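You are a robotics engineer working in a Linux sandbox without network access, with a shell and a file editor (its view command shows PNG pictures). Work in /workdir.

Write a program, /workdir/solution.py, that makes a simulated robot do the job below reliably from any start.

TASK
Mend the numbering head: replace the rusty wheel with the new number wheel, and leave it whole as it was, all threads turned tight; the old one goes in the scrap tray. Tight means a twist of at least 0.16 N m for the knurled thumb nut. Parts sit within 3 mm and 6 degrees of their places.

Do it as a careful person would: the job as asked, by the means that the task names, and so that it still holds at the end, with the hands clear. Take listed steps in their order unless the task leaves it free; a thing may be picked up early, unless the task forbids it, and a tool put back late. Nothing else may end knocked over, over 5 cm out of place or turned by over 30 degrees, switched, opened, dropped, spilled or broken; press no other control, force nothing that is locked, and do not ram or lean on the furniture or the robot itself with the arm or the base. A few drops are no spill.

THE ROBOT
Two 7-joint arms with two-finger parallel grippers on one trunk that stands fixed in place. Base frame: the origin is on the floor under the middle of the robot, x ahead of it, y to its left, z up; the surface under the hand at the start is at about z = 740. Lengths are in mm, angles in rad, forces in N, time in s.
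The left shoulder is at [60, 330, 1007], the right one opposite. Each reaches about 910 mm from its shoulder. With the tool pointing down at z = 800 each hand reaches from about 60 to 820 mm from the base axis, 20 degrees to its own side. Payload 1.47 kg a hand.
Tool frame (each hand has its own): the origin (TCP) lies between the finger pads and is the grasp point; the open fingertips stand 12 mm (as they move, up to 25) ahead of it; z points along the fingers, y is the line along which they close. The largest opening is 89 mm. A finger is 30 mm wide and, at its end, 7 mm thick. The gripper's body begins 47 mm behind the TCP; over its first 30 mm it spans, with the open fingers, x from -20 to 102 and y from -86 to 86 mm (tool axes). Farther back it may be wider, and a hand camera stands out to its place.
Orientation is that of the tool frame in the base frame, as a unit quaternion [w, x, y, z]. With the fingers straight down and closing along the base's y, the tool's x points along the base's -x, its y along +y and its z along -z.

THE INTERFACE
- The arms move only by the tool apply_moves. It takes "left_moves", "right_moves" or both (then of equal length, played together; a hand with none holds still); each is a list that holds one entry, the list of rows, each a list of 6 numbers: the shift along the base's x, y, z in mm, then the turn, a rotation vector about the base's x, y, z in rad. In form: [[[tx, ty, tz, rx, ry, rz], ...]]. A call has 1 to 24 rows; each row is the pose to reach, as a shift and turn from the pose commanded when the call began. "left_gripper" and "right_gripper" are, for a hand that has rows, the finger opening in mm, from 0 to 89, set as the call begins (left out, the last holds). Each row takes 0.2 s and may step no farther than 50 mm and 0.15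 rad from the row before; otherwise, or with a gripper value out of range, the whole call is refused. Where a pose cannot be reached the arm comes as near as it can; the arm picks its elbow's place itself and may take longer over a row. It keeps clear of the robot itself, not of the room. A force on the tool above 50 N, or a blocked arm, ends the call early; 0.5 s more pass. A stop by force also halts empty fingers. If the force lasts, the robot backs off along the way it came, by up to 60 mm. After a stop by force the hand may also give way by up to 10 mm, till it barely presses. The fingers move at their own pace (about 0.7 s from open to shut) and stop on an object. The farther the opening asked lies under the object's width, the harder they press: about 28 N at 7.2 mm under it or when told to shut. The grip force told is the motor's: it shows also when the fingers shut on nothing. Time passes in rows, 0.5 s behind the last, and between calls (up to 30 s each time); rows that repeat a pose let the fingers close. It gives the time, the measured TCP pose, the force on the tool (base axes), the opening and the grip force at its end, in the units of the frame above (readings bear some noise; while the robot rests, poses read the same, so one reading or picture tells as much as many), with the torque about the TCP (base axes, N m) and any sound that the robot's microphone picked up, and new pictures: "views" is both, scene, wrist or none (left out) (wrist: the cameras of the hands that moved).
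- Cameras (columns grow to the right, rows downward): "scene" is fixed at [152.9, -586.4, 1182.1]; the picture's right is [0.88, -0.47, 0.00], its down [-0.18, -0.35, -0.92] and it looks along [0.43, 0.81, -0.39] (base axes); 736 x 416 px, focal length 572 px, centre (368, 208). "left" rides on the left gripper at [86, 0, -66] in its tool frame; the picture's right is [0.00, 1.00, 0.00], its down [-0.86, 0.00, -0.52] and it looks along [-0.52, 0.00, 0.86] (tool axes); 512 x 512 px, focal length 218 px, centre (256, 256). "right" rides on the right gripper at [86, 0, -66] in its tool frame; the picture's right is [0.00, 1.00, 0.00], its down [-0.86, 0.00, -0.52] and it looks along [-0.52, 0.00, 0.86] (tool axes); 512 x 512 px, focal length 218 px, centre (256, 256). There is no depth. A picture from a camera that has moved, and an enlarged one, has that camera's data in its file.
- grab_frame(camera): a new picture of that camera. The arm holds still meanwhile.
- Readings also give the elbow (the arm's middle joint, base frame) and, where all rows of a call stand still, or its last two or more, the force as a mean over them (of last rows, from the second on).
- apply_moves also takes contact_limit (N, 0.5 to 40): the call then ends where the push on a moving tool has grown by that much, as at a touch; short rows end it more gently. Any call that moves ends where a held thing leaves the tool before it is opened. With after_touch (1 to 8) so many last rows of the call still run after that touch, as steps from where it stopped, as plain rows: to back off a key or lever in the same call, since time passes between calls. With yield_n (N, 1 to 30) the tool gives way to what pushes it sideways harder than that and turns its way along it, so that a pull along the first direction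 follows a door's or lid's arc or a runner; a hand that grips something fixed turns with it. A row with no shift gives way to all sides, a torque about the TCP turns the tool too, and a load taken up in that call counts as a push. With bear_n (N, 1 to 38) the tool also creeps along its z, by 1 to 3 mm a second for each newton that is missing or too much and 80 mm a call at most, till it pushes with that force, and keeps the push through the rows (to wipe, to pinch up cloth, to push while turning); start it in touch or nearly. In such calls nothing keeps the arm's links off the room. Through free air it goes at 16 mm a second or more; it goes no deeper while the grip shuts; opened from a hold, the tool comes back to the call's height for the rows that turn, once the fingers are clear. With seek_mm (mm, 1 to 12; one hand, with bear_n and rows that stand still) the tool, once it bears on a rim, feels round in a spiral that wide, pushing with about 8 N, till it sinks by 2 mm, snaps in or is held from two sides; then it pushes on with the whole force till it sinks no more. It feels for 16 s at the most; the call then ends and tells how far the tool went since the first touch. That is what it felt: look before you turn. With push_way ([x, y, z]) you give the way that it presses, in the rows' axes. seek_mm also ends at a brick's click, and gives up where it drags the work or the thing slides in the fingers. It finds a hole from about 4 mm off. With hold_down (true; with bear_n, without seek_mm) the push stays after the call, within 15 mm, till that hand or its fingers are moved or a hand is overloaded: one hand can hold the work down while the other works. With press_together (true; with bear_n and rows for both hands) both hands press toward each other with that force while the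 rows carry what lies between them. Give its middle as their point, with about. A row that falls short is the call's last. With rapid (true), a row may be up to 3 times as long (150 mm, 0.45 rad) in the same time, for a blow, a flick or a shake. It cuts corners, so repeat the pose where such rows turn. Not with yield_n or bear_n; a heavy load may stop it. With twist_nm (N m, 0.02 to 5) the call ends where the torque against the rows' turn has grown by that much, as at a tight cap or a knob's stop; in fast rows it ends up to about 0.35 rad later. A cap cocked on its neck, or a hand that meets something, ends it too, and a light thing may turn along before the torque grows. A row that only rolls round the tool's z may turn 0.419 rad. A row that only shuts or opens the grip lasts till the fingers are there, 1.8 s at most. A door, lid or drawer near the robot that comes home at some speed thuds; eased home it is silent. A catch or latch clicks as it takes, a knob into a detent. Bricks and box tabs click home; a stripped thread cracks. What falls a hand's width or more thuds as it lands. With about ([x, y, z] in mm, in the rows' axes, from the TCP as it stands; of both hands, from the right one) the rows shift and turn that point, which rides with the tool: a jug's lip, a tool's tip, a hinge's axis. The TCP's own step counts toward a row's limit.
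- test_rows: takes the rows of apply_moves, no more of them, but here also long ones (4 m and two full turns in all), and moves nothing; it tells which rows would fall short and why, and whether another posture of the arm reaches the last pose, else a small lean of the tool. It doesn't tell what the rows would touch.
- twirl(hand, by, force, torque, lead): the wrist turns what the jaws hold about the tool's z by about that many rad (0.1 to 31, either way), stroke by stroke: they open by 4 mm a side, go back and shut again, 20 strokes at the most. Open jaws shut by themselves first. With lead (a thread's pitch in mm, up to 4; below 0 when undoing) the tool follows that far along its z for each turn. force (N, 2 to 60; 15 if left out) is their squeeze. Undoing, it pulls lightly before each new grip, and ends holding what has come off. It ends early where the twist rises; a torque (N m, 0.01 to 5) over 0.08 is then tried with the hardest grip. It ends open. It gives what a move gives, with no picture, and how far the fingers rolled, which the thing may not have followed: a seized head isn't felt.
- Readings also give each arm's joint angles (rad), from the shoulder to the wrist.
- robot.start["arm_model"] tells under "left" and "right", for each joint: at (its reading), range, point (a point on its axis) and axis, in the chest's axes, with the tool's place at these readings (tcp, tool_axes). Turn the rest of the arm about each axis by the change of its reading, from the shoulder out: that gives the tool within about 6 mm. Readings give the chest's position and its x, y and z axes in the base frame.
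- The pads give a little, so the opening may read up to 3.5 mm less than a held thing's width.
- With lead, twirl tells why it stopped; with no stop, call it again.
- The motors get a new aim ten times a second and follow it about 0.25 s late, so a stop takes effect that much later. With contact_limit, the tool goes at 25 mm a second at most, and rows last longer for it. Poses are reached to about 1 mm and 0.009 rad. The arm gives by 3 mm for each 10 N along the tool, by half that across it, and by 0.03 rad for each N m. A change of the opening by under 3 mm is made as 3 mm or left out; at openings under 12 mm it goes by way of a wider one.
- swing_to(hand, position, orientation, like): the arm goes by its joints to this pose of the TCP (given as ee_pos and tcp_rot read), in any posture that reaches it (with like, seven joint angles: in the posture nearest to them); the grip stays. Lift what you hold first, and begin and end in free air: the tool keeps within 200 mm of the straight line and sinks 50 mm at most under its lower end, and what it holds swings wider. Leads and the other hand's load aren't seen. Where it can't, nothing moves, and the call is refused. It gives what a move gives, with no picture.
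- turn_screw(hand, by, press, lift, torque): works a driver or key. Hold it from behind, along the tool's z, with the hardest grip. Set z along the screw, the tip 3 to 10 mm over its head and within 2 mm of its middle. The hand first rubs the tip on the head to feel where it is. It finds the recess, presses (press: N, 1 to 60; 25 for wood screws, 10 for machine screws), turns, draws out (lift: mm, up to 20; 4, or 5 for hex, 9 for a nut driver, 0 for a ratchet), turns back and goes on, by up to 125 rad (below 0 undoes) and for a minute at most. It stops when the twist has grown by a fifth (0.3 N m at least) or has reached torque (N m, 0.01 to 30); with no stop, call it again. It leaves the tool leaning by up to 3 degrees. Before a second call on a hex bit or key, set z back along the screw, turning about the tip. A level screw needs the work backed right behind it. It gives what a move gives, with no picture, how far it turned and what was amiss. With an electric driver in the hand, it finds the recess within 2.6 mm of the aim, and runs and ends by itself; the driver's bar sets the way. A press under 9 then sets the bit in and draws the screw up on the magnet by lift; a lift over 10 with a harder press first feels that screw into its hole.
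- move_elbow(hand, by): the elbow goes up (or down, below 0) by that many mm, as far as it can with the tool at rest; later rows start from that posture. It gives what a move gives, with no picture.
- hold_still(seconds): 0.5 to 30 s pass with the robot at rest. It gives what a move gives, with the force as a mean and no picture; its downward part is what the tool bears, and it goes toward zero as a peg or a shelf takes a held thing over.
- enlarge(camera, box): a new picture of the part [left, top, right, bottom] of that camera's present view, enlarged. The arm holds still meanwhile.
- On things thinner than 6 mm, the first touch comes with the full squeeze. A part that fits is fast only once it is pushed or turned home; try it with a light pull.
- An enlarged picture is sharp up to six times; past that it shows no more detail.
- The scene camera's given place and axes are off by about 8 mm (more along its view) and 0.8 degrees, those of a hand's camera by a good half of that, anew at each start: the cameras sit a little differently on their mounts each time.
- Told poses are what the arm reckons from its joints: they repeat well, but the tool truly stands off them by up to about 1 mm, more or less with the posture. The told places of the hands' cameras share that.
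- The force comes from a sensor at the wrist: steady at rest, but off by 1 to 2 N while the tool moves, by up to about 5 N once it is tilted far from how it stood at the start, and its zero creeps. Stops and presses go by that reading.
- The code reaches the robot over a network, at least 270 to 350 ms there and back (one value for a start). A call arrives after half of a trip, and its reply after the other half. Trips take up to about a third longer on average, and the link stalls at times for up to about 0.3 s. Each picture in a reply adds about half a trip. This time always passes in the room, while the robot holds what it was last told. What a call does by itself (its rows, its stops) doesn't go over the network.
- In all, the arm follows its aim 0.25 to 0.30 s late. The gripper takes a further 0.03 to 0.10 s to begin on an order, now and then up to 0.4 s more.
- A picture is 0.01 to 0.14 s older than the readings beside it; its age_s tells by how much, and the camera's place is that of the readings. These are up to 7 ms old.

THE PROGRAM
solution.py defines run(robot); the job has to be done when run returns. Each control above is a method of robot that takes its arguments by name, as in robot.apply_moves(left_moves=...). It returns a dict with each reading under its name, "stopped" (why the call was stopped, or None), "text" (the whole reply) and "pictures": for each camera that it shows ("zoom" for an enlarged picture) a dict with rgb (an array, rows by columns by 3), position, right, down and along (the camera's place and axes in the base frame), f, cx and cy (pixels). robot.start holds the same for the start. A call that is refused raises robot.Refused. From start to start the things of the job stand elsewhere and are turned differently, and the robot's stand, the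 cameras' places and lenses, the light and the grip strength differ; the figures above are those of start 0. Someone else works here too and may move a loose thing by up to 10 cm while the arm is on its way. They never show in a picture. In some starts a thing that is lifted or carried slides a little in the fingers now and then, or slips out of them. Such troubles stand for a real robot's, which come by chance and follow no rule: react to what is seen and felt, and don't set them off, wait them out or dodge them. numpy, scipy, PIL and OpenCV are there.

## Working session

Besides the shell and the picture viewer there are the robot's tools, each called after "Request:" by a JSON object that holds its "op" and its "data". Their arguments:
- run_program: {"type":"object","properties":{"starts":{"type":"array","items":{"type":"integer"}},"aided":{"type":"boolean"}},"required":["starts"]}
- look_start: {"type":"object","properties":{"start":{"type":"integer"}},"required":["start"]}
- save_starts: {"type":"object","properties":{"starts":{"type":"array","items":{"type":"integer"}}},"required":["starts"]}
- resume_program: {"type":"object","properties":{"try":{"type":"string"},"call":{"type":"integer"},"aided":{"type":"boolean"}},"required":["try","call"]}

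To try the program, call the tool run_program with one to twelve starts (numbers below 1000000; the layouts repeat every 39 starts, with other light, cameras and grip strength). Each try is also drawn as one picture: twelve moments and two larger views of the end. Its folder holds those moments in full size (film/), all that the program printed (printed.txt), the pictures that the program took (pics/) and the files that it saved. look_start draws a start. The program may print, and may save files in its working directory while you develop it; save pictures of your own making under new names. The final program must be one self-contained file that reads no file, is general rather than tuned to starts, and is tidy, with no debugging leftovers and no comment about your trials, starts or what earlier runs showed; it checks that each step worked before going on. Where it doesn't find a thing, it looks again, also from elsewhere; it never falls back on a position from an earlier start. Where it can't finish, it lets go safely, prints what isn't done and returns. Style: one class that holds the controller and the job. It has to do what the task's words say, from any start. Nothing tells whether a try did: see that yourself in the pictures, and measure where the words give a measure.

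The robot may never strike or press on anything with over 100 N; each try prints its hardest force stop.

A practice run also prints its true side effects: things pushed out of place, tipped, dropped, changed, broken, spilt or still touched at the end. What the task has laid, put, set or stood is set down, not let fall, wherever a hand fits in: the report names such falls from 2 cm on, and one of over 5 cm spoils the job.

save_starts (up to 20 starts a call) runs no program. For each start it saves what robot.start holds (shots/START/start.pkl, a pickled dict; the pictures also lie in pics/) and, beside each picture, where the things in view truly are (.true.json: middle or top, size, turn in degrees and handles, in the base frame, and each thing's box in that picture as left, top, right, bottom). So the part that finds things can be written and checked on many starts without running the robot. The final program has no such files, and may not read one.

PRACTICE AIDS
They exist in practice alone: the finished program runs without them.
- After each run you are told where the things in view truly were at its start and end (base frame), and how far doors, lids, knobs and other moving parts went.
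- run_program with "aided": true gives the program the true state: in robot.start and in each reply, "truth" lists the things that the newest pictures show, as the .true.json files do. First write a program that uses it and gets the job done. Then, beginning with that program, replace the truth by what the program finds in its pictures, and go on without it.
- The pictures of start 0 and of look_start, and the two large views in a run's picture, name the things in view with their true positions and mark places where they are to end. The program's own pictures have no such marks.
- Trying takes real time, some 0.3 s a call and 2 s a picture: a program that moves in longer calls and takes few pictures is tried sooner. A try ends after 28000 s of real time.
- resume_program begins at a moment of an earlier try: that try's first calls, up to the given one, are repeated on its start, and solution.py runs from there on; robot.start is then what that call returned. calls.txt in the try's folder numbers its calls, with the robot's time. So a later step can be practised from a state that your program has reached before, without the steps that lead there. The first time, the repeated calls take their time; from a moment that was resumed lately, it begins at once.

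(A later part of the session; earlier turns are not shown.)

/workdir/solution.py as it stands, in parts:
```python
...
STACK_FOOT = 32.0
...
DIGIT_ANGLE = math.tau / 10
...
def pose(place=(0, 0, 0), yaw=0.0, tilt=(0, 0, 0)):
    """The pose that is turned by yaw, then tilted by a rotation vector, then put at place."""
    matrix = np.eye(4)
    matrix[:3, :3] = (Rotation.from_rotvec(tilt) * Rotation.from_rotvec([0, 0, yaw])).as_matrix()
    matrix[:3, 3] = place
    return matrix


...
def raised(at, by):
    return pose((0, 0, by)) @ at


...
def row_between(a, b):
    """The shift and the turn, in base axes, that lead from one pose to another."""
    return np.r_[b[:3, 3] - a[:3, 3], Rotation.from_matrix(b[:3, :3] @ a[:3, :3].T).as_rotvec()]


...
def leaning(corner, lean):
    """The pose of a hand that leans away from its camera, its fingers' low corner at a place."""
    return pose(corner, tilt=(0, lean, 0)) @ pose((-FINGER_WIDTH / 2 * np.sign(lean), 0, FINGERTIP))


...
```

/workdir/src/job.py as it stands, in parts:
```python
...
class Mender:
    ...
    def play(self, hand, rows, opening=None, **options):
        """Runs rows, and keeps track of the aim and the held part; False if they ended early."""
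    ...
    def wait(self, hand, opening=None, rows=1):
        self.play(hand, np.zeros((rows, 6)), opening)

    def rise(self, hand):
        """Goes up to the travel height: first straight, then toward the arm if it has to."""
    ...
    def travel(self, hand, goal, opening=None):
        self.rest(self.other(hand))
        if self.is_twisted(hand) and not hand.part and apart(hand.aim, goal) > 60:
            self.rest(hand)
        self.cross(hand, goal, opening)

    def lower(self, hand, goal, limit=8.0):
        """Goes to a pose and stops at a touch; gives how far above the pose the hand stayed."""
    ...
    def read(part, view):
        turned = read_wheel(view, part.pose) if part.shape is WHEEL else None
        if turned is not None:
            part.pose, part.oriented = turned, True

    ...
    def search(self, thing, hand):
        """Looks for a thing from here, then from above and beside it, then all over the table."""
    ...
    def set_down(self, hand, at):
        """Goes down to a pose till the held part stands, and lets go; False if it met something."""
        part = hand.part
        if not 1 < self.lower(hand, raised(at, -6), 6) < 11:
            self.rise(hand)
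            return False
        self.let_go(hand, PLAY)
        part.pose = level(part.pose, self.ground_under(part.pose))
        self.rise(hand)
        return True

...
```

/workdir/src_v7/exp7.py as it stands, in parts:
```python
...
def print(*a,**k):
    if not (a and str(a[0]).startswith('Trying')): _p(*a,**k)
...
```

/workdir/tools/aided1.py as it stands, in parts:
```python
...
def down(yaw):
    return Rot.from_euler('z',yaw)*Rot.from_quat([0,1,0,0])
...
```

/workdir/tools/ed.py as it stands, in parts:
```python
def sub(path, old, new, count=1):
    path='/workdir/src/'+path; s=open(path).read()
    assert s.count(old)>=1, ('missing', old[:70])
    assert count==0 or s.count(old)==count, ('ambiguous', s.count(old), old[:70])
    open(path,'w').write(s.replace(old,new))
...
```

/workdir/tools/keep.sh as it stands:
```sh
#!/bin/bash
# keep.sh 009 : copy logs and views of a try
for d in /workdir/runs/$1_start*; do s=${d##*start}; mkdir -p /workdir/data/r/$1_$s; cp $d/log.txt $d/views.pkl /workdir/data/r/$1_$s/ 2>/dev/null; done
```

Request:
{"op": "run_program", "data": {"starts": [195063,3,29,37,11,25]}}

```text
start 195063: the program ran to its end; ended at 724 s after 337 calls; force stops 0; side effects: none; picture: runs/054_start195063/film.png
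truly, at the start (base frame, mm): numbering head stand middle [522.0, 38.0, 796.0], turned -144.0 degrees; number wheel middle [517.0, 45.0, 778.0], turned -144.0 degrees; number wheel middle [517.0, 45.0, 790.0], turned -144.0 degrees; number wheel middle [517.0, 45.0, 802.0], turned -144.0 degrees; new number wheel middle [601.0, -255.0, 746.0], turned -87.0 degrees; number wheel middle [517.0, 45.0, 826.0], turned -144.0 degrees; end plate middle [526.0, 32.0, 836.0], turned -144.0 degrees; knurled thumb nut middle [517.0, 45.0, 849.0], turned -144.0 degrees; rusty wheel middle [517.0, 45.0, 814.0], turned -144.0 degrees; scrap top [635.0, 260.0, 744.0], turned -84.0 degrees
truly, at the end (base frame, mm): numbering head stand middle [522.0, 38.0, 796.0], turned -144.0 degrees; number wheel middle [517.0, 44.0, 778.0], turned -144.0 degrees; number wheel middle [517.0, 44.0, 790.0], turned -144.0 degrees; number wheel middle [517.0, 44.0, 802.0], turned -144.0 degrees; new number wheel middle [518.0, 44.0, 814.0], turned -144.0 degrees; number wheel middle [518.0, 45.0, 826.0], turned -144.0 degrees; end plate middle [526.0, 32.0, 836.0], turned 36.0 degrees; knurled thumb nut middle [517.0, 44.0, 849.0], turned -75.0 degrees; rusty wheel middle [637.0, 258.0, 750.0], turned -97.0 degrees; scrap top [635.0, 260.0, 744.0], turned -84.0 degrees; scrap tray middle [635.0, 260.0, 751.0], turned -84.0 degrees
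Setback: the end plate slipped from the fingers.
0.0 0.0 0.0 | Setback: the new wheel is no longer where it was seen.
0.0 0.0 0.0 0.0 | -0.0 -0.8 -0.0 -0.0 -0.0 | -0.0 -1.5 -0.0 -0.0 -0.0 | 0.8 -0.7 0.8 0.8 0.8 | qmin 0.71
The head is mended and its nut is tight; the rusty wheel is in the scrap tray.
195s end plate slipped; 314s new wheel GONE

start 3: the program ran to its end; ended at 593 s after 289 calls; force stops 0; side effects: none; picture: runs/054_start3/film.png
truly, at the start (base frame, mm): numbering head stand middle [574.0, -139.0, 796.0], turned -124.0 degrees; number wheel middle [567.0, -135.0, 778.0], turned -124.0 degrees; number wheel middle [567.0, -135.0, 790.0], turned -124.0 degrees; number wheel middle [567.0, -135.0, 802.0], turned -124.0 degrees; new number wheel middle [618.0, -388.0, 746.0], turned -147.0 degrees; number wheel middle [567.0, -135.0, 826.0], turned -124.0 degrees; end plate middle [580.0, -143.0, 836.0], turned -124.0 degrees; knurled thumb nut middle [567.0, -135.0, 849.0], turned -124.0 degrees; rusty wheel middle [567.0, -135.0, 814.0], turned -124.0 degrees; scrap top [635.0, 99.0, 744.0], turned -76.0 degrees; scrap tray middle [635.0, 99.0, 751.0], turned -76.0 degrees
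truly, at the end (base frame, mm): numbering head stand middle [574.0, -139.0, 796.0], turned -124.0 degrees; number wheel middle [567.0, -135.0, 778.0], turned -124.0 degrees; number wheel middle [567.0, -135.0, 790.0], turned -124.0 degrees; number wheel middle [567.0, -135.0, 802.0], turned -124.0 degrees; new number wheel middle [568.0, -135.0, 814.0], turned -123.0 degrees; number wheel middle [568.0, -135.0, 826.0], turned -124.0 degrees; end plate middle [580.0, -143.0, 836.0], turned -124.0 degrees; knurled thumb nut middle [567.0, -135.0, 849.0], turned -38.0 degrees; rusty wheel middle [627.0, 98.0, 750.0], turned -93.0 degrees; scrap top [635.0, 99.0, 744.0], turned -76.0 degrees
0.0 0.0 0.0 | -1.5 -0.0 -0.0 -0.0 | Setback: the number wheel is no longer where it was seen.
-1.5 -1.5 -0.0 -0.0 -0.0 | -0.8 -0.8 -0.0 -0.0 -0.0 | -0.7 -1.5 -0.0 -0.0 -0.0 | qmin 0.75
The head is mended and its nut is tight; the rusty wheel is in the scrap tray.
340s number wheel GONE

start 29: the program ran to its end; ended at 606 s after 304 calls; force stops 0; side effects: none; picture: runs/054_start29/film.png
truly, at the start (base frame, mm): numbering head stand middle [448.0, -16.0, 796.0], turned -80.0 degrees; number wheel middle [440.0, -17.0, 778.0], turned -80.0 degrees; number wheel middle [440.0, -17.0, 790.0], turned -80.0 degrees; number wheel middle [440.0, -17.0, 802.0], turned -80.0 degrees; new number wheel middle [688.0, -202.0, 746.0], turned -7.0 degrees; number wheel middle [440.0, -17.0, 826.0], turned -80.0 degrees; end plate middle [455.0, -14.0, 836.0], turned -80.0 degrees; knurled thumb nut middle [440.0, -17.0, 849.0], turned -80.0 degrees; rusty wheel middle [440.0, -17.0, 814.0], turned -80.0 degrees; scrap top [607.0, 245.0, 744.0], turned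 -86.0 degrees; scrap tray middle [607.0, 245.0, 751.0], turned -86.0 degrees
truly, at the end (base frame, mm): numbering head stand middle [448.0, -16.0, 796.0], turned -80.0 degrees; number wheel middle [440.0, -17.0, 778.0], turned -80.0 degrees; number wheel middle [440.0, -17.0, 790.0], turned -80.0 degrees; number wheel middle [440.0, -17.0, 802.0], turned -80.0 degrees; new number wheel middle [440.0, -17.0, 814.0], turned -80.0 degrees; number wheel middle [440.0, -17.0, 826.0], turned -80.0 degrees; end plate middle [455.0, -15.0, 836.0], turned -80.0 degrees; knurled thumb nut middle [440.0, -17.0, 849.0], turned 21.0 degrees; rusty wheel middle [610.0, 248.0, 750.0], turned -110.0 degrees; scrap top [607.0, 245.0, 744.0], turned -86.0 degrees; scrap tray middle [607.0, 245.0, 751.0], turned -86.0 degrees
0.7 0.7 0.7 | 0.0 0.8 0.8 0.0 | -0.0 -0.0 -0.0 -0.0 -0.0 | -0.0 0.7 -0.0 -0.0 -0.0 | -0.0 -0.0 -0.0 -0.0 -0.0 | qmin 0.76
The head is mended and its nut is tight; the rusty wheel is in the scrap tray.

start 37: the program ran to its end; ended at 668 s after 324 calls; force stops 0; side effects: none; picture: runs/054_start37/film.png
truly, at the start (base frame, mm): numbering head stand middle [682.0, -310.0, 796.0], turned 178.0 degrees; number wheel middle [682.0, -302.0, 778.0], turned 178.0 degrees; number wheel middle [682.0, -302.0, 790.0], turned 178.0 degrees; number wheel middle [682.0, -302.0, 802.0], turned 178.0 degrees; new number wheel middle [714.0, -484.0, 746.0], turned -131.0 degrees; number wheel middle [682.0, -302.0, 826.0], turned 178.0 degrees; end plate middle [681.0, -317.0, 836.0], turned 178.0 degrees; knurled thumb nut middle [682.0, -302.0, 849.0], turned 178.0 degrees; rusty wheel middle [682.0, -302.0, 814.0], turned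 178.0 degrees; scrap top [740.0, -61.0, 744.0], turned -104.0 degrees; scrap tray middle [740.0, -61.0, 751.0], turned -104.0 degrees
truly, at the end (base frame, mm): numbering head stand middle [682.0, -310.0, 796.0], turned 178.0 degrees; number wheel middle [682.0, -302.0, 778.0], turned 178.0 degrees; number wheel middle [682.0, -302.0, 790.0], turned 178.0 degrees; number wheel middle [682.0, -302.0, 802.0], turned 178.0 degrees; new number wheel middle [682.0, -302.0, 814.0], turned 178.0 degrees; number wheel middle [682.0, -302.0, 826.0], turned 178.0 degrees; end plate middle [681.0, -317.0, 836.0], turned -2.0 degrees; knurled thumb nut middle [682.0, -302.0, 849.0], turned -32.0 degrees; rusty wheel middle [720.0, -67.0, 750.0], turned -123.0 degrees; scrap top [740.0, -61.0, 744.0], turned -104.0 degrees
0.7 0.7 0.7 | -0.7 0.7 0.7 0.7 | -0.7 -0.0 0.7 0.7 0.7 | Setback: the end plate is no longer where it was seen.
Setback: the end plate slipped from the fingers.
-0.7 0.0 0.8 0.8 0.8 | Setback: the thumb nut slipped from the fingers.
-0.7 0.0 0.8 0.8 0.8 | qmin 0.74
The head is mended and its nut is tight; the rusty wheel is in the scrap tray.
385s end plate GONE; 409s end plate slipped; 508s thumb nut slipped

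start 11: the program ran to its end; ended at 789 s after 392 calls; force stops 0; side effects: none; picture: runs/054_start11/film.png
truly, at the start (base frame, mm): numbering head stand middle [612.0, 427.0, 796.0], turned 1.0 degrees; number wheel middle [612.0, 419.0, 778.0], turned 1.0 degrees; number wheel middle [612.0, 419.0, 790.0], turned 1.0 degrees; number wheel middle [612.0, 419.0, 802.0], turned 1.0 degrees; new number wheel middle [560.0, 86.0, 746.0], turned 13.0 degrees; number wheel middle [612.0, 419.0, 826.0], turned 1.0 degrees; end plate middle [612.0, 434.0, 836.0], turned 1.0 degrees; knurled thumb nut middle [612.0, 419.0, 849.0], turned 1.0 degrees; rusty wheel middle [612.0, 419.0, 814.0], turned 1.0 degrees; scrap top [549.0, 636.0, 744.0], turned -76.0 degrees
truly, at the end (base frame, mm): numbering head stand middle [612.0, 427.0, 796.0], turned 1.0 degrees; number wheel middle [612.0, 419.0, 778.0], turned 1.0 degrees; number wheel middle [612.0, 419.0, 790.0], turned 1.0 degrees; number wheel middle [612.0, 419.0, 802.0], turned 1.0 degrees; new number wheel middle [613.0, 419.0, 814.0], turned 1.0 degrees; number wheel middle [613.0, 419.0, 826.0], turned 1.0 degrees; end plate middle [613.0, 434.0, 836.0], turned 0.0 degrees; knurled thumb nut middle [612.0, 419.0, 849.0], turned 138.0 degrees; rusty wheel middle [547.0, 638.0, 750.0], turned 93.0 degrees; scrap top [549.0, 636.0, 744.0], turned -76.0 degrees; scrap tray middle [549.0, 636.0, 751.0], turned -76.0 degrees
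-0.0 -0.0 -0.0 | Setback: the new wheel is no longer where it was seen.
Setback: the new wheel slipped from the fingers.
Setback: the new wheel slipped from the fingers.
1.5 0.8 0.8 -0.0 | 1.5 1.5 0.0 0.0 0.0 | 1.5 1.5 0.0 0.0 0.0 | Setback: the thumb nut slipped from the fingers.
1.5 1.5 -0.0 -0.0 -0.0 | qmin 0.72
The head is mended and its nut is tight; the rusty wheel is in the scrap tray.
276s new wheel GONE; 311s new wheel slipped; 330s UP2; 399s new wheel slipped; 553s thumb nut slipped; 573s UP2

start 25: the program ran to its end; ended at 567 s after 291 calls; force stops 0; side effects: none; picture: runs/054_start25/film.png
truly, at the start (base frame, mm): numbering head stand middle [455.0, -192.0, 796.0], turned -133.0 degrees; number wheel middle [449.0, -187.0, 778.0], turned -133.0 degrees; number wheel middle [449.0, -187.0, 790.0], turned -133.0 degrees; number wheel middle [449.0, -187.0, 802.0], turned -133.0 degrees; new number wheel middle [675.0, -44.0, 746.0], turned -167.0 degrees; number wheel middle [449.0, -187.0, 826.0], turned -133.0 degrees; end plate middle [460.0, -197.0, 836.0], turned -133.0 degrees; knurled thumb nut middle [449.0, -187.0, 849.0], turned -133.0 degrees; rusty wheel middle [449.0, -187.0, 814.0], turned -133.0 degrees; scrap top [560.0, 84.0, 744.0], turned -90.0 degrees; scrap tray middle [560.0, 84.0, 751.0], turned -90.0 degrees
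truly, at the end (base frame, mm): numbering head stand middle [455.0, -192.0, 796.0], turned -133.0 degrees; number wheel middle [449.0, -187.0, 778.0], turned -133.0 degrees; number wheel middle [449.0, -187.0, 790.0], turned -133.0 degrees; number wheel middle [449.0, -187.0, 802.0], turned -133.0 degrees; new number wheel middle [449.0, -186.0, 814.0], turned -133.0 degrees; number wheel middle [449.0, -187.0, 826.0], turned -134.0 degrees; end plate middle [460.0, -197.0, 836.0], turned -133.0 degrees; knurled thumb nut middle [449.0, -187.0, 849.0], turned 6.0 degrees; rusty wheel middle [564.0, 85.0, 750.0], turned -72.0 degrees; scrap top [560.0, 84.0, 744.0], turned -90.0 degrees
-0.0 -0.0 -0.0 | -0.7 0.0 0.0 0.0 | -1.5 -1.5 0.0 0.0 0.0 | -1.5 -1.5 0.0 0.0 0.0 | -1.5 -1.5 0.0 0.0 0.0 | qmin 0.74
The head is mended and its nut is tight; the rusty wheel is in the scrap tray.
```

```bash
cd /workdir && bash tools/keep.sh 054; cp final_e.py solution.py
grep -n -i "plate" src/see.py | cut -c1-140
```

```text
21:PLATE_FOOT = 92.0
25:PLATE_LENGTH = 66.0
149:def plate_edges(eye):
150:    return np.vstack([block_edges(eye, PLATE.box, 0, 0.55), ring_edge(4.65, 8, 24),
275:PLATE = make_kind((-18, 48, 18, 8), (0, math.pi), plate_edges, steel, False, 36.0)
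280:PLATE_ON_EDGE = make_kind((-18, 48, 5, 36), (0,), None, steel)
```

```bash
cd /workdir && for r in 054_195063 054_37; do echo == $r; grep -n -B7 -A26 '!! the end plate' data/r/$r/log.txt | cut -c1-165; done
```

```text
== 054_195063
112-89   LOOK p20 l park>park>see_held>look_at
113-    FIT p20 PLATE q0.88 n14 [518.1 43.6 880.2 y-53.7 t1.0,0.4]
114-90 186s l park>park>cross [430.3 -102.0 905.4 y-79.7 t-1.1,-0.0] aim[ 0.1  0.1 -0.2] F[ 0.   0.  -1.1] M-0.01 o36.0 j0.1,1.7,2.62 
115-91 188s l park>park [430.8 -101.6 797.7 y-79.6 t-1.1,-0.1] aim[-0.3 -0.2 -0.1] F[-0.1 -0.3 -1.1] M0.01 o36.0 j0.0,1.8,2.62 
116-92 190s l park>park>set_down>lower [430.4 -101.9 770.6 y-79.6 t-1.1,-0.0] aim[ 0.   0.1 -0. ] F[-0.3 -0.1  0.2] M0.0 o36.0 j0.0,1.8,2.62 CONTACT
117-93 192s l park>park>set_down>lower [430.3 -101.9 770.6 y-79.6 t-1.1,-0.0] aim[ 0.1  0.1 -0. ] F[-0.2 -0.2  0.4] M0.01 o36.0 j0.0,1.8,2.62 CONTACT
118-95 195s l park>park>set_down>rise>wait [430.5 -101.7 883.2 y-79.6 t-1.1,0.1] aim[ 0.   0.1 -0.2] F[-0.2 -0.1 -0.1] M-0.02 o50.8 j0.0,1.8,2.61 
119:  !! the end plate slipped from the fingers
120-95 195s l park>park>set_down>rise [430.5 -101.7 883.2 y-79.6 t-1.1,0.1] aim[ 0.   0.1 -0.2] F[-0.2 -0.1 -0.1] M-0.02 o50.8 j0.0,1.8,2.61 
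121-== SETBACK the end plate slipped from the fingers
122-== FIND end plate real 472
123-    BEST l [430.8 -102.5 765.6 y-79.5 t0.0,0.0] 0.0
124-96 196s l find>find>cross>rise [430.1 -101.3 904.8 y-79.6 t-1.1,0.1] aim[ 0.4 -0.3  0.2] F[-0.3  0.2 -0.2] M0.01 o51.2 j0.0,1.7,2.61 
125-97 197s l find>find>cross [431.1 -102.7 904.4 y-79.6 t-0.1,-0.1] aim[-0.3  0.2  0.7] F[-0.2 -0.2 -0.1] M-0.01 o70.0 j0.0,1.7,2.62 
126-98   LOOK p21 l find>find>search>sight>spot
127-99   LOOK p22 l find>find>search>sight>look_at
128-    FIT p22 PLATE q0.99 n8 [363.9 -112.9 740.4 y-123.2 t-0.4,0.2]
129-== find None
130-    BEST l [374.3 -97.0 765.6 y-123.2 t0.0,0.0] 20.3
131-100 202s l pick_up>pick_up>cross [374.3 -96.5 905.6 y-123.3 t-0.1,-0.2] aim[-0.  -0.4 -0.4] F[ 0.1  0.1 -0.2] M0.0 o47.2 j0.2,1.9,1.96 
132-101 208s l pick_up>pick_up>descend>lower [374.3 -97.0 785.8 y-123.2 t-0.1,-0.2] aim[-0.   0.  -0.1] F[-0.2  0.   0.1] M0.0 o47.2 j0.1,2.0,1.99 
133-102   LOOK p23 l pick_up>pick_up>look_at
134-    FIT p23 PLATE q0.94 n4 [363.9 -113.6 739.4 y-123.1 t-0.1,-0.0]
135-    BEST l [371.0 -102.7 765.6 y-123.1 t0.0,0.0] 20.0
136-103 210s l pick_up>pick_up [370.2 -103.0 785.5 y-123.3 t-0.1,-0.2] aim[0.8 0.3 0.1] F[ 0.  -0.2 -0.1] M0.0 o47.2 j0.1,2.0,2.01 
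137-104 212s l pick_up>pick_up>grip>descend>lower [370.1 -102.9 765.0 y-123.3 t-0.1,-0.1] aim[0.8 0.2 0.4] F[ 0.  -0.3 -0.1] M0.01 o47.2 j0.1,2.0,2.01 
138-105 213s l pick_up>pick_up>grip>wait [370.2 -102.9 765.4 y-123.2 t-0.1,-0.2] aim[0.7 0.2 0. ] F[0.1 0.  0.1] M0.02 o36.0 j0.1,2.0,2.01 
139-106 215s l pick_up>pick_up>lift>rise [370.0 -103.0 905.4 y-123.3 t0.1,-0.1] aim[ 0.8  0.2 -0.2] F[ 0.  -0.1 -1.4] M0.01 o36.0 j0.2,1.9,1.98 
140-== pick_up left
141-107   LOOK p24 l park>park>see_held>look_at
142-    FIT p24 PLATE q0.88 n14 [363.8 -113.6 879.7 y-123.0 t0.3,0.3]
143-108 222s l park>park>cross [492.0 180.8 904.7 y-88.9 t0.2,-0.6] aim[-0.3  0.6  0.3] F[-0.2  0.  -1.4] M0.0 o36.0 j-0.1,2.2,1.93 
144-109 223s l park>park>cross [510.5 223.8 905.9 y-83.4 t0.0,-0.6] aim[-0.6  0.2 -0.6] F[-0.3 -0.2 -1.3] M0.0 o36.0 j-0.2,2.2,1.92 
145-110 225s l park>park [509.0 223.4 797.7 y-83.5 t0.0,-0.5] aim[0.7 0.6 0.1] F[-0.4 -0.1 -0.9] M0.0 o36.0 j-0.2,2.3,1.87 
== 054_37
388-212 401s r build_up>build_up>pick_up>pick_up>grip>descend>lower [675.7 -163.6 765.0 y-81.8 t-0.0,0.2] aim[-0.4  0.3  0.2] F[0.6 0.  0. ] M0.01 o46.9 j0.3,1.4,-1.
389-213 403s r build_up>build_up>pick_up>pick_up>grip>wait [675.8 -163.5 765.3 y-81.8 t-0.0,0.2] aim[-0.5  0.2 -0.1] F[ 0.8  0.2 -0.1] M0.01 o36.0 j0.3,1.4,-1.31 
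390-214 405s r build_up>build_up>pick_up>pick_up>lift>rise [675.7 -163.2 905.0 y-81.8 t-0.0,0.2] aim[-0.3 -0.1 -0.1] F[ 0.6  0.2 -1.7] M0.01 o36.0 j0.3,1.3,-1.34 
391-== pick_up right
392-215   LOOK p68 r build_up>build_up>mount>mount>see_held>look_at
393-    FIT p68 PLATE q0.81 n14 [673.1 -148.3 879.3 y-82.1 t-0.1,0.2]
394-217 409s r build_up>build_up>mount>mount>cross>wait [679.5 -280.1 905.0 y-89.7 t-0.0,0.2] aim[-0.1  0.2  0.3] F[ 0.8  0.4 -0.1] M0.01 o51.2 j0.3,1.4,-1.41 
395:  !! the end plate slipped from the fingers
396-217 409s r build_up>build_up>mount>mount>cross [679.5 -280.1 905.0 y-89.7 t-0.0,0.2] aim[-0.1  0.2  0.3] F[ 0.8  0.4 -0.1] M0.01 o51.2 j0.3,1.4,-1.41 
397-== SETBACK the end plate slipped from the fingers
398-== FIND end plate real 802
399-218 411s r build_up>build_up>find>find>see_on_shaft>cross [681.6 -302.0 905.1 y-92.3 t0.0,0.2] aim[-0.1 -0.1 -0.2] F[ 0.5  0.5 -0.1] M0.0 o56.1 j0.2,1.4,-1.40 
400-219   LOOK p69 r build_up>build_up>find>find>see_on_shaft>see_head>fit_head
401-    FIT p69 STAND q0.81 n7 [681.6 -302.5 739.5 y-92.3 t-0.1,0.0]
402-220   LOOK p70 r build_up>build_up>find>find>see_on_shaft>look_at
403-    FIT p70 PLATE q0.19 n42 None
404-    FIT p70 PLATE q0.45 n98 None
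405-    BEST r [679.0 -245.8 790.3 y-90.0 t0.0,0.0] 17.1
406-221 429s r build_up>build_up>find>find>cross [679.3 -245.1 904.3 y-90.2 t-0.1,0.1] aim[-0.3 -0.7  0.4] F[0.9 0.4 0. ] M0.0 o70.0 j0.3,1.4,-1.34 
407-222   LOOK p71 r build_up>build_up>find>find>search>sight>spot
408-223   LOOK p72 r build_up>build_up>find>find>search>sight>look_at
409-    FIT p72 PLATE q0.37 n28 None
410-    FIT p72 PLATE q0.94 n14 [729.4 -214.9 747.8 y-85.8 t-20.8,1.9]
411-== find None
412-    BEST r [731.9 -223.0 782.2 y-86.5 t2.1,3.5] 18.2
413-224 448s r build_up>build_up>pick_up>pick_up>cross [732.1 -222.4 904.3 y-86.4 t1.9,3.5] aim[-0.2 -0.5  0.4] F[ 1.   0.4 -0.2] M0.01 o47.2 j0.3,0.8,-1.42 
414-225 453s r build_up>build_up>pick_up>pick_up>descend>lower [732.4 -222.7 818.5 y-86.5 t1.8,3.5] aim[-0.4 -0.3 -0.3] F[0.6 0.3 0.1] M0.02 o47.2 j0.3,1.0,-1.41 
415-226   LOOK p73 r build_up>build_up>pick_up>pick_up>look_at
416-    FIT p73 PLATE q0.82 n28 [729.6 -214.4 747.9 y-86.2 t-20.3,2.8]
417-    BEST r [732.0 -219.6 776.9 y-86.2 t-20.3,2.8] 18.4
418-227 455s r build_up>build_up>pick_up>pick_up>cross>rise [731.6 -222.9 904.7 y-86.4 t1.8,3.5] aim[ 0.3 -0.1  0.1] F[ 0.5  0.4 -0.4] M0.01 o47.2 j0.3,0.8,-1.42 
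419-228 457s r build_up>build_up>pick_up>pick_up>cross [723.8 -220.6 905.2 y-86.0 t-20.2,2.8] aim[ 0.3 -0.3 -0.4] F[ 0.2  0.3 -0.2] M0.0 o47.2 j0.1,0.6,-1.32 
420-229 462s r build_up>build_up>pick_up>pick_up>descend>lower [731.4 -219.6 812.7 y-86.0 t-20.2,2.8] aim[ 0.5  0.  -0.1] F[ 0.6  0.4 -0.1] M-0.02 o47.2 j0.1,0.8,-1.
421-230   LOOK p74 r build_up>build_up>pick_up>pick_up>look_at
```

```bash
cd /workdir && python3 - <<'E'
import glob,re,numpy as np
E=[]
for f in sorted(glob.glob('data/r/0[2345]*/log.txt')):
    L=open(f).read().split('\n')
    for i,l in enumerate(L):
        if 'set_down>lower' in l and 'set_down' not in L[i-1] and re.search(r'park \[',L[i-1]):
            z=lambda s: float(re.search(r'\[\S+ \S+ (\S+) y',s).group(1))
            e=z(l)-(z(L[i-1])-32); E.append(e)
            if abs(e)>3.5 and f.split('/')[2][:3]>='039': print(f.split('/')[2],l.split()[0],'%.1f'%e,'let_go' in ''.join(L[i+1:i+3]))
print(len(E),np.histogram(E,np.arange(-10,16))[0])
E
```

```text
045_12 259 3.6 True
045_30 152 5.5 True
049_14 92 4.7 False
054_195063 92 4.9 False
79 [ 0  0  0  0  0  0  0  0  9 38 21  6  1  1  2  1  0  0  0  0  0  0  0  0
  0]
```

```bash
cd /workdir && python3 - <<'E'
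import sys; sys.path.insert(0,'tools')
from ed import sub
sub('job.py','if not 1 < self.lower(hand, raised(at, -6), 6) < 11:','if not 1 < self.lower(hand, raised(at, -6), 6) < 13:')
E
cat > src/exp12.py <<'E'

class Exp2(Dev):
    """turns lower wheels just before the new one goes on; checks stay blind for a while"""
    def bring(s,part,deliver):
        if part is s.new and not hasattr(s,'blind'):
            h=s.worker; k=int(s.head.pose[0,3]/10); mode=k%2; s.blind=(3,1,3,0,2,3)[k//2%6]
            at=s.head.pose@pose(yaw=DIGIT_ANGLE/2)@(leaning((-4,0,STACK_FOOT+2),-0.5) if mode else pose((0,0,56+25.5)))
            s.travel(h,at,55.4); s.lower(h,at); s.wait(h,0)
            s.play(h,[row_between(h.aim,s.head.pose@pose(yaw=-t)@inv(s.head.pose)@h.aim) for t in np.linspace(0,.13 if mode else DIGIT_ANGLE,12)])
            s.wait(h,55.4); s.rise(h); print('mode',mode,'blind',s.blind)
        return super().bring(part,deliver)
    def see_turned(s):
        if getattr(s,'blind',0): s.blind-=1; return None
        return super().see_turned()
Dev=Exp2
E
python3 tools/build.py dev exp11 exp12
python3 -c "
for s,x in ((0,478),(1,587),(2,644),(5,633),(6,515),(9,556),(12,546),(13,563),(16,695),(31,486),(10,597),(19,604)):
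    k=x//10; print(s,k%2,(3,1,3,0,2,3)[k//2%6],end=' | ')"
```

```text
0 1 3 | 1 0 3 | 2 0 3 | 5 1 1 | 6 1 1 | 9 1 0 | 12 0 0 | 13 0 2 | 16 1 2 | 31 0 3 | 10 1 3 | 19 0 3 | 
```

Request:
{"op": "run_program", "data": {"starts": [0,1,6,12,13,16]}}

```text
start 0: the program ran to its end; ended at 1161 s after 303 calls; force stops 0; side effects: none; picture: runs/055_start0/film.png
truly, at the start (base frame, mm): numbering head stand middle [483.0, 87.0, 796.0], turned -43.0 degrees; number wheel middle [478.0, 81.0, 778.0], turned -43.0 degrees; number wheel middle [478.0, 81.0, 790.0], turned -43.0 degrees; number wheel middle [478.0, 81.0, 802.0], turned -43.0 degrees; new number wheel middle [629.0, -140.0, 746.0], turned 157.0 degrees; number wheel middle [478.0, 81.0, 826.0], turned -43.0 degrees; end plate middle [488.0, 92.0, 836.0], turned -43.0 degrees; knurled thumb nut middle [478.0, 81.0, 849.0], turned -43.0 degrees; rusty wheel middle [478.0, 81.0, 814.0], turned -43.0 degrees; scrap top [618.0, 239.0, 744.0], turned -81.0 degrees; scrap tray middle [618.0, 239.0, 751.0], turned -81.0 degrees
truly, at the end (base frame, mm): numbering head stand middle [483.0, 87.0, 796.0], turned -43.0 degrees; number wheel middle [478.0, 81.0, 778.0], turned -51.0 degrees; number wheel middle [478.0, 81.0, 790.0], turned -51.0 degrees; number wheel middle [478.0, 81.0, 802.0], turned -51.0 degrees; new number wheel middle [476.0, 3.0, 758.0], turned -107.0 degrees; number wheel middle [500.0, 343.0, 746.0], turned -10.0 degrees; end plate middle [431.0, 253.0, 744.0], turned -27.0 degrees; knurled thumb nut middle [448.0, -71.0, 748.0], turned 3.0 degrees; rusty wheel middle [621.0, 240.0, 750.0], turned -98.0 degrees; scrap top [618.0, 239.0, 744.0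], turned -81.0 degrees; scrap tray middle [618.0, 239.0, 751.0], turned -81.0 degrees
Setback: the number wheel slipped from the fingers.
0.0 -0.7 -0.7 | mode 1 blind 3
Setback: the new wheel slipped from the fingers.
Setback: the new wheel is no longer where it was seen.
Stopped: the new wheel is out of reach. Not done: put the head together with the new wheel, all in line and the nut tight.
194s number wheel slipped; 307s new wheel slipped; 450s new wheel GONE

start 1: the program ran to its end; ended at 1156 s after 558 calls; force stops 0; side effects: none; picture: runs/055_start1/film.png
truly, at the start (base frame, mm): numbering head stand middle [594.0, -23.0, 796.0], turned -75.0 degrees; number wheel middle [587.0, -25.0, 778.0], turned -75.0 degrees; number wheel middle [587.0, -25.0, 790.0], turned -75.0 degrees; number wheel middle [587.0, -25.0, 802.0], turned -75.0 degrees; new number wheel middle [546.0, -281.0, 746.0], turned -21.0 degrees; number wheel middle [587.0, -25.0, 826.0], turned -75.0 degrees; end plate middle [601.0, -21.0, 836.0], turned -75.0 degrees; knurled thumb nut middle [587.0, -25.0, 849.0], turned -75.0 degrees; rusty wheel middle [587.0, -25.0, 814.0], turned -75.0 degrees; scrap top [737.0, 205.0, 744.0], turned -102.0 degrees; scrap tray middle [737.0, 205.0, 751.0], turned -102.0 degrees
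truly, at the end (base frame, mm): numbering head stand middle [594.0, -23.0, 796.0], turned -75.0 degrees; number wheel middle [587.0, -25.0, 778.0], turned -75.0 degrees; number wheel middle [587.0, -25.0, 790.0], turned -75.0 degrees; number wheel middle [587.0, -25.0, 802.0], turned -75.0 degrees; new number wheel middle [587.0, -25.0, 814.0], turned -75.0 degrees; number wheel middle [587.0, -25.0, 826.0], turned -75.0 degrees; end plate middle [602.0, -21.0, 836.0], turned -75.0 degrees; knurled thumb nut middle [587.0, -25.0, 849.0], turned -77.0 degrees; rusty wheel middle [740.0, 205.0, 750.0], turned -88.0 degrees; scrap top [737.0, 205.0, 744.0], turned -102.0 degrees
-0.0 -0.0 -0.0 | mode 0 blind 3
0.7 1.5 -36.0 -0.0 -0.0 -36.8 -36.8 | Setback: a number wheel has been turned out of line.
0.0 0.0 0.0 | 1.5 0.8 0.0 0.0 | 1.5 0.8 -0.0 0.8 0.8 | 1.5 0.7 -0.0 -0.0 -0.0 | 1.5 0.8 0.0 0.0 0.0 | qmin 0.76
The head is mended and its nut is tight; the rusty wheel is in the scrap tray.

start 6: the program ran to its end; ended at 1100 s after 538 calls; force stops 0; side effects: none; picture: runs/055_start6/film.png
truly, at the start (base frame, mm): numbering head stand middle [523.0, -74.0, 796.0], turned -102.0 degrees; number wheel middle [515.0, -72.0, 778.0], turned -102.0 degrees; number wheel middle [515.0, -72.0, 790.0], turned -102.0 degrees; number wheel middle [515.0, -72.0, 802.0], turned -102.0 degrees; new number wheel middle [649.0, -231.0, 746.0], turned 130.0 degrees; number wheel middle [515.0, -72.0, 826.0], turned -102.0 degrees; end plate middle [530.0, -76.0, 836.0], turned -102.0 degrees; knurled thumb nut middle [515.0, -72.0, 849.0], turned -102.0 degrees; rusty wheel middle [515.0, -72.0, 814.0], turned -102.0 degrees; scrap top [608.0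, 156.0, 744.0], turned -85.0 degrees; scrap tray middle [608.0, 156.0, 751.0], turned -85.0 degrees
truly, at the end (base frame, mm): numbering head stand middle [523.0, -74.0, 796.0], turned -102.0 degrees; number wheel middle [515.0, -72.0, 778.0], turned -104.0 degrees; number wheel middle [515.0, -72.0, 790.0], turned -102.0 degrees; number wheel middle [515.0, -72.0, 802.0], turned -102.0 degrees; new number wheel middle [515.0, -72.0, 814.0], turned -102.0 degrees; number wheel middle [515.0, -72.0, 826.0], turned -102.0 degrees; end plate middle [530.0, -76.0, 836.0], turned -102.0 degrees; knurled thumb nut middle [515.0, -72.0, 849.0], turned -28.0 degrees; rusty wheel middle [593.0, 143.0, 750.0], turned -67.0 degrees; scrap top [608.0, 156.0, 744.0], turned -85.0 degrees
-0.0 0.7 -0.0 | mode 1 blind 1
Setback: the new wheel slipped from the fingers.
0.8 -0.7 -7.5 -7.5 -7.5 -7.5 -7.5 -7.5 -8.2 -8.2 -8.2 | Setback: a number wheel has been turned out of line.
Setback: the number wheel slipped from the fingers.
-2.3 | -0.7 -2.3 | Setback: the number wheel slipped from the fingers.
-0.7 -0.7 -2.3 | -0.7 -0.7 -0.7 -1.5 | 0.7 -1.5 -0.7 -0.7 -2.3 | 0.8 -0.7 -0.7 -0.7 -2.2 | 0.7 -0.8 -0.8 -0.8 -2.3 | qmin 0.73
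The head is mended and its nut is tight; the rusty wheel is in the scrap tray.
318s new wheel slipped; 434s number wheel slipped; 734s number wheel slipped

start 12: the program ran to its end; ended at 1021 s after 536 calls; force stops 0; side effects: none; picture: runs/055_start12/film.png
truly, at the start (base frame, mm): numbering head stand middle [548.0, -62.0, 796.0], turned -163.0 degrees; number wheel middle [546.0, -54.0, 778.0], turned -163.0 degrees; number wheel middle [546.0, -54.0, 790.0], turned -163.0 degrees; number wheel middle [546.0, -54.0, 802.0], turned -163.0 degrees; new number wheel middle [633.0, -316.0, 746.0], turned 26.0 degrees; number wheel middle [546.0, -54.0, 826.0], turned -163.0 degrees; end plate middle [551.0, -68.0, 836.0], turned -163.0 degrees; knurled thumb nut middle [546.0, -54.0, 849.0], turned -163.0 degrees; rusty wheel middle [546.0, -54.0, 814.0], turned -163.0 degrees; scrap top [705.0, 140.0, 744.0], turned -100.0 degrees; scrap tray middle [705.0, 140.0, 751.0], turned -100.0 degrees; numbering head leaflet middle [856.0, -297.0, 873.0], turned -109.0 degrees
truly, at the end (base frame, mm): numbering head stand middle [548.0, -62.0, 796.0], turned -163.0 degrees; number wheel middle [546.0, -54.0, 778.0], turned -163.0 degrees; number wheel middle [546.0, -54.0, 790.0], turned -163.0 degrees; number wheel middle [546.0, -54.0, 802.0], turned -163.0 degrees; new number wheel middle [546.0, -54.0, 814.0], turned -163.0 degrees; number wheel middle [546.0, -54.0, 826.0], turned -163.0 degrees; end plate middle [550.0, -68.0, 836.0], turned -163.0 degrees; knurled thumb nut middle [546.0, -54.0, 849.0], turned 16.0 degrees; rusty wheel middle [709.0, 141.0, 750.0], turned -154.0 degrees; scrap top [705.0, 140.0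, 744.0], turned -100.0 degrees
Setback: the rusty wheel slipped from the fingers.
0.8 0.8 0.8 | mode 0 blind 0
Setback: the new wheel slipped from the fingers.
-1.5 -36.7 -0.0 -0.0 -36.8 -36.8 | Setback: a number wheel has been turned out of line.
-0.0 -0.0 -0.0 | -1.5 -0.0 -0.0 -0.0 | -0.7 -0.7 -0.7 -0.0 -0.0 | 7.5 -12.7 0.8 0.8 0.0 6.7 -12.8 6.7 -13.5 | Setback: a new wheel has been turned out of line.
-0.7 0.8 0.8 0.0 | -1.5 -1.5 0.8 0.8 -0.0 | Setback: the end plate slipped from the fingers.
-1.5 -1.5 0.8 0.8 0.0 | -0.0 -0.7 0.8 1.5 0.8 | qmin 0.69
The head is mended and its nut is tight; the rusty wheel is in the scrap tray.
303s rusty wheel slipped; 408s new wheel slipped; 815s end plate slipped

start 13: the program ran to its end; ended at 867 s after 462 calls; force stops 0; side effects: none; picture: runs/055_start13/film.png
truly, at the start (base frame, mm): numbering head stand middle [571.0, -3.0, 796.0], turned -97.0 degrees; number wheel middle [563.0, -3.0, 778.0], turned -97.0 degrees; number wheel middle [563.0, -3.0, 790.0], turned -97.0 degrees; number wheel middle [563.0, -3.0, 802.0], turned -97.0 degrees; new number wheel middle [624.0, -242.0, 746.0], turned 18.0 degrees; number wheel middle [563.0, -3.0, 826.0], turned -97.0 degrees; end plate middle [578.0, -4.0, 836.0], turned -97.0 degrees; knurled thumb nut middle [563.0, -3.0, 849.0], turned -97.0 degrees; rusty wheel middle [563.0, -3.0, 814.0], turned -97.0 degrees; scrap top [743.0, 203.0, 744.0], turned -93.0 degrees; scrap tray middle [743.0, 203.0, 751.0], turned -93.0 degrees
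truly, at the end (base frame, mm): numbering head stand middle [571.0, -4.0, 796.0], turned -97.0 degrees; number wheel middle [563.0, -3.0, 778.0], turned -97.0 degrees; number wheel middle [563.0, -3.0, 790.0], turned -97.0 degrees; number wheel middle [563.0, -3.0, 802.0], turned -97.0 degrees; new number wheel middle [563.0, -3.0, 814.0], turned -97.0 degrees; number wheel middle [563.0, -2.0, 826.0], turned -97.0 degrees; end plate middle [577.0, -5.0, 836.0], turned -97.0 degrees; knurled thumb nut middle [563.0, -3.0, 849.0], turned -17.0 degrees; rusty wheel middle [746.0, 204.0, 750.0], turned -155.0 degrees; scrap top [743.0, 203.0, 744.0], turned -93.0 degrees
0.8 0.8 0.8 | mode 0 blind 2
-0.7 -0.7 -37.5 -0.0 -0.0 -37.5 -37.5 | Setback: a number wheel has been turned out of line.
0.8 0.8 0.8 | Setback: the new wheel is no longer where it was seen.
-0.7 -0.7 -0.0 -0.0 | -0.0 -1.5 0.7 0.7 -0.0 | 0.0 -1.5 0.0 0.8 0.8 | -0.7 -1.5 0.0 0.0 0.0 | qmin 0.74
The head is mended and its nut is tight; the rusty wheel is in the scrap tray.
570s new wheel GONE

start 16: the program ran to its end; ended at 1179 s after 597 calls; force stops 0; side effects: none; picture: runs/055_start16/film.png
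truly, at the start (base frame, mm): numbering head stand middle [701.0, 193.0, 796.0], turned -48.0 degrees; number wheel middle [695.0, 188.0, 778.0], turned -48.0 degrees; number wheel middle [695.0, 188.0, 790.0], turned -48.0 degrees; number wheel middle [695.0, 188.0, 802.0], turned -48.0 degrees; new number wheel middle [755.0, -30.0, 746.0], turned -154.0 degrees; number wheel middle [695.0, 188.0, 826.0], turned -48.0 degrees; end plate middle [706.0, 198.0, 836.0], turned -48.0 degrees; knurled thumb nut middle [695.0, 188.0, 849.0], turned -48.0 degrees; rusty wheel middle [695.0, 188.0, 814.0], turned -48.0 degrees; scrap top [653.0, 373.0, 744.0], turned -81.0 degrees; scrap tray middle [653.0, 373.0, 751.0], turned -81.0 degrees
truly, at the end (base frame, mm): numbering head stand middle [701.0, 193.0, 796.0], turned -48.0 degrees; number wheel middle [695.0, 188.0, 778.0], turned -49.0 degrees; number wheel middle [695.0, 188.0, 790.0], turned -47.0 degrees; number wheel middle [695.0, 188.0, 802.0], turned -48.0 degrees; new number wheel middle [695.0, 188.0, 814.0], turned -48.0 degrees; number wheel middle [695.0, 188.0, 826.0], turned -48.0 degrees; end plate middle [707.0, 198.0, 836.0], turned -47.0 degrees; knurled thumb nut middle [695.0, 188.0, 849.0], turned -69.0 degrees; scrap tray middle [653.0, 373.0, 751.0], turned -81.0 degrees
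0.7 0.7 0.7 | mode 1 blind 2
0.7 -0.0 -6.7 -7.5 -7.5 -6.7 -6.7 -7.5 -7.5 -7.5 -8.3 | Setback: a number wheel has been turned out of line.
-0.8 | Setback: the number wheel is no longer where it was seen.
1.5 0.0 | 0.7 1.5 -0.7 | 0.8 0.8 0.8 -0.7 | 0.7 0.7 0.7 0.7 -0.7 | 0.8 0.8 0.8 0.8 -0.7 | 0.7 1.5 0.7 1.5 -0.7 | qmin 0.69
The head is mended and its nut is tight; the rusty wheel is in the scrap tray.
716s number wheel GONE
```

```bash
cd /workdir && bash tools/keep.sh 055; cp final_e.py solution.py
grep -A400 '!! the new wheel' data/r/055_0/log.txt | grep -v -E "q0\.[0-4][0-9] n[0-9]+ None" | sed -e 's/build_up>//g; s/find>find/find/; s/aim\[[^]]*\] F\[[^]]*\] M[^ ]*//' | cut -c1-150 | head -70
```

```text
  !! the new wheel slipped from the fingers
165 307s r mount>mount>park>park>cross [378.8 -4.2 904.6 y-31.6 t-0.0,-0.5]  o55.2 j0.2,2.2,-1.78 
== SETBACK the new wheel slipped from the fingers
== FIND new wheel real 587
    BEST l [380.0 -3.9 765.3 y-67.6 t0.0,0.0] 5.4
166 311s r find>rest>cross [439.8 -460.7 1079.4 y-55.5 t-0.1,-0.1]  o55.2 j-0.4,2.0,-2.40 
167 316s l find>cross [400.3 150.3 962.4 y-146.1 t-0.1,-0.1]  o70.0 j0.6,2.3,0.90 
168 319s l find>cross [380.5 -4.4 904.1 y-67.4 t0.3,0.1]  o70.0 j1.1,2.2,2.87 
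169   LOOK p40 l find>search>sight>spot
170   LOOK p41 l find>search>sight>look_at
171   LOOK p42 l find>search>sight>look_at
172   LOOK p43 l find>search>sight>look_at
    FIT p43 WHEEL1 q0.54 n98 None
173   LOOK p44 l find>search>sight>look_at
174   LOOK p45 l find>search>sight>look_at
175   LOOK p46 l find>search>sight>look_at
176 396s l find>search>cross [380.5 -4.7 952.6 y136.0 t0.0,0.1]  o88.8 j1.2,2.1,0.03 
177 401s l find>search>cross [380.4 -4.2 999.7 y-21.0 t-0.2,0.0]  o88.8 j1.0,2.0,-2.76 
178   LOOK p47 l find>search>sight>spot
179   LOOK p48 l find>search>sight>look_at
    FIT p48 WHEEL q0.83 n42 [477.3 81.0 796.3 y3.3 t0.2,-0.1]
    FIT p48 WHEEL1 q0.66 n98 None
180   LOOK p49 l find>search>sight>look_at
181   LOOK p50 l find>search>sight>look_at
182   LOOK p51 l find>search>sight>look_at
183   LOOK p52 l find>search>sight>look_at
    FIT p52 WHEEL1 q0.73 n98 [409.7 239.0 740.0 y-27.4 t0.4,1.2]
== find None
    BEST l [409.7 239.0 787.8 y-27.4 t0.0,0.0] 8.1
184 439s l pick_up>pick_up>cross [393.3 104.5 957.4 y136.4 t-0.2,0.1]  o52.0 j1.1,2.3,-0.60 
185 444s l pick_up>pick_up>cross [405.9 211.8 915.1 y-66.5 t-0.1,-0.2]  o52.0 j1.2,2.4,1.53 
186 446s l pick_up>pick_up>cross [410.0 239.3 905.0 y-27.2 t-0.0,-0.1]  o52.0 j1.2,2.4,2.09 
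187 450s l pick_up>pick_up>descend>lower [409.5 239.2 831.5 y-27.3 t-0.1,-0.1]  o52.0 j1.4,2.5,2.05 
188   LOOK p53 l pick_up>pick_up>look_at
== SETBACK the new wheel is no longer where it was seen
== FIND new wheel real 799
    BEST l [409.7 239.0 787.8 y152.6 t0.0,0.0] 15.8
189 454s l find>cross>rise [409.5 239.6 905.3 y-27.3 t-0.1,-0.2]  o52.0 j1.2,2.4,2.09 
190 459s l find>cross [409.6 238.8 904.7 y175.9 t0.1,0.2]  o70.0 j1.1,2.5,-0.33 
191 460s l find>cross [410.5 238.8 904.2 y152.7 t0.1,0.1]  o70.0 j1.0,2.5,-0.67 
192   LOOK p54 l find>search>sight>spot
193   LOOK p55 l find>search>sight>look_at
194   LOOK p56 l find>search>sight>look_at
195   LOOK p57 l find>search>sight>look_at
196   LOOK p58 l find>search>sight>look_at
197   LOOK p59 l find>search>sight>look_at
198 530s l find>search>cross [410.1 239.0 1000.0 y10.8 t-0.1,-0.2]  o88.8 j0.5,2.3,-2.90 
199   LOOK p60 l find>search>sight>spot
200   LOOK p61 l find>search>sight>look_at
201   LOOK p62 l find>search>sight>look_at
202   LOOK p63 l find>search>sight>look_at
203   LOOK p64 l find>search>sight>look_at
204   LOOK p65 l find>search>sight>look_at
    FIT p65 WHEEL q0.84 n42 [477.9 80.9 795.6 y39.3 t0.0,-0.1]
205   LOOK p66 l find>search>sight>look_at
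206 596s l find>search>cross [332.8 367.2 999.6 y30.9 t-0.2,-0.3]  o88.8 j0.2,2.6,-2.89 
207   LOOK p67 l find>search>sight>spot
208   LOOK p68 l find>search>sight>look_at
209   LOOK p69 l find>search>sight>look_at
210   LOOK p70 l find>search>sight>look_at
211   LOOK p71 l find>search>sight>look_at
212   LOOK p72 l find>search>sight>look_at
213   LOOK p73 l find>search>sight>look_at
214 665s l find>search>cross [279.6 164.5 999.5 y119.6 t0.1,-0.1]  o88.8 j0.8,2.5,-1.17 
215   LOOK p74 l find>search>sight>spot
216   LOOK p75 l find>search>sight>look_at
    FIT p75 WHEEL1 q0.50 n98 None
217   LOOK p76 l find>search>sight>look_at
    FIT p76 WHEEL1 q0.52 n98 None
218   LOOK p77 l find>search>sight>look_at
```

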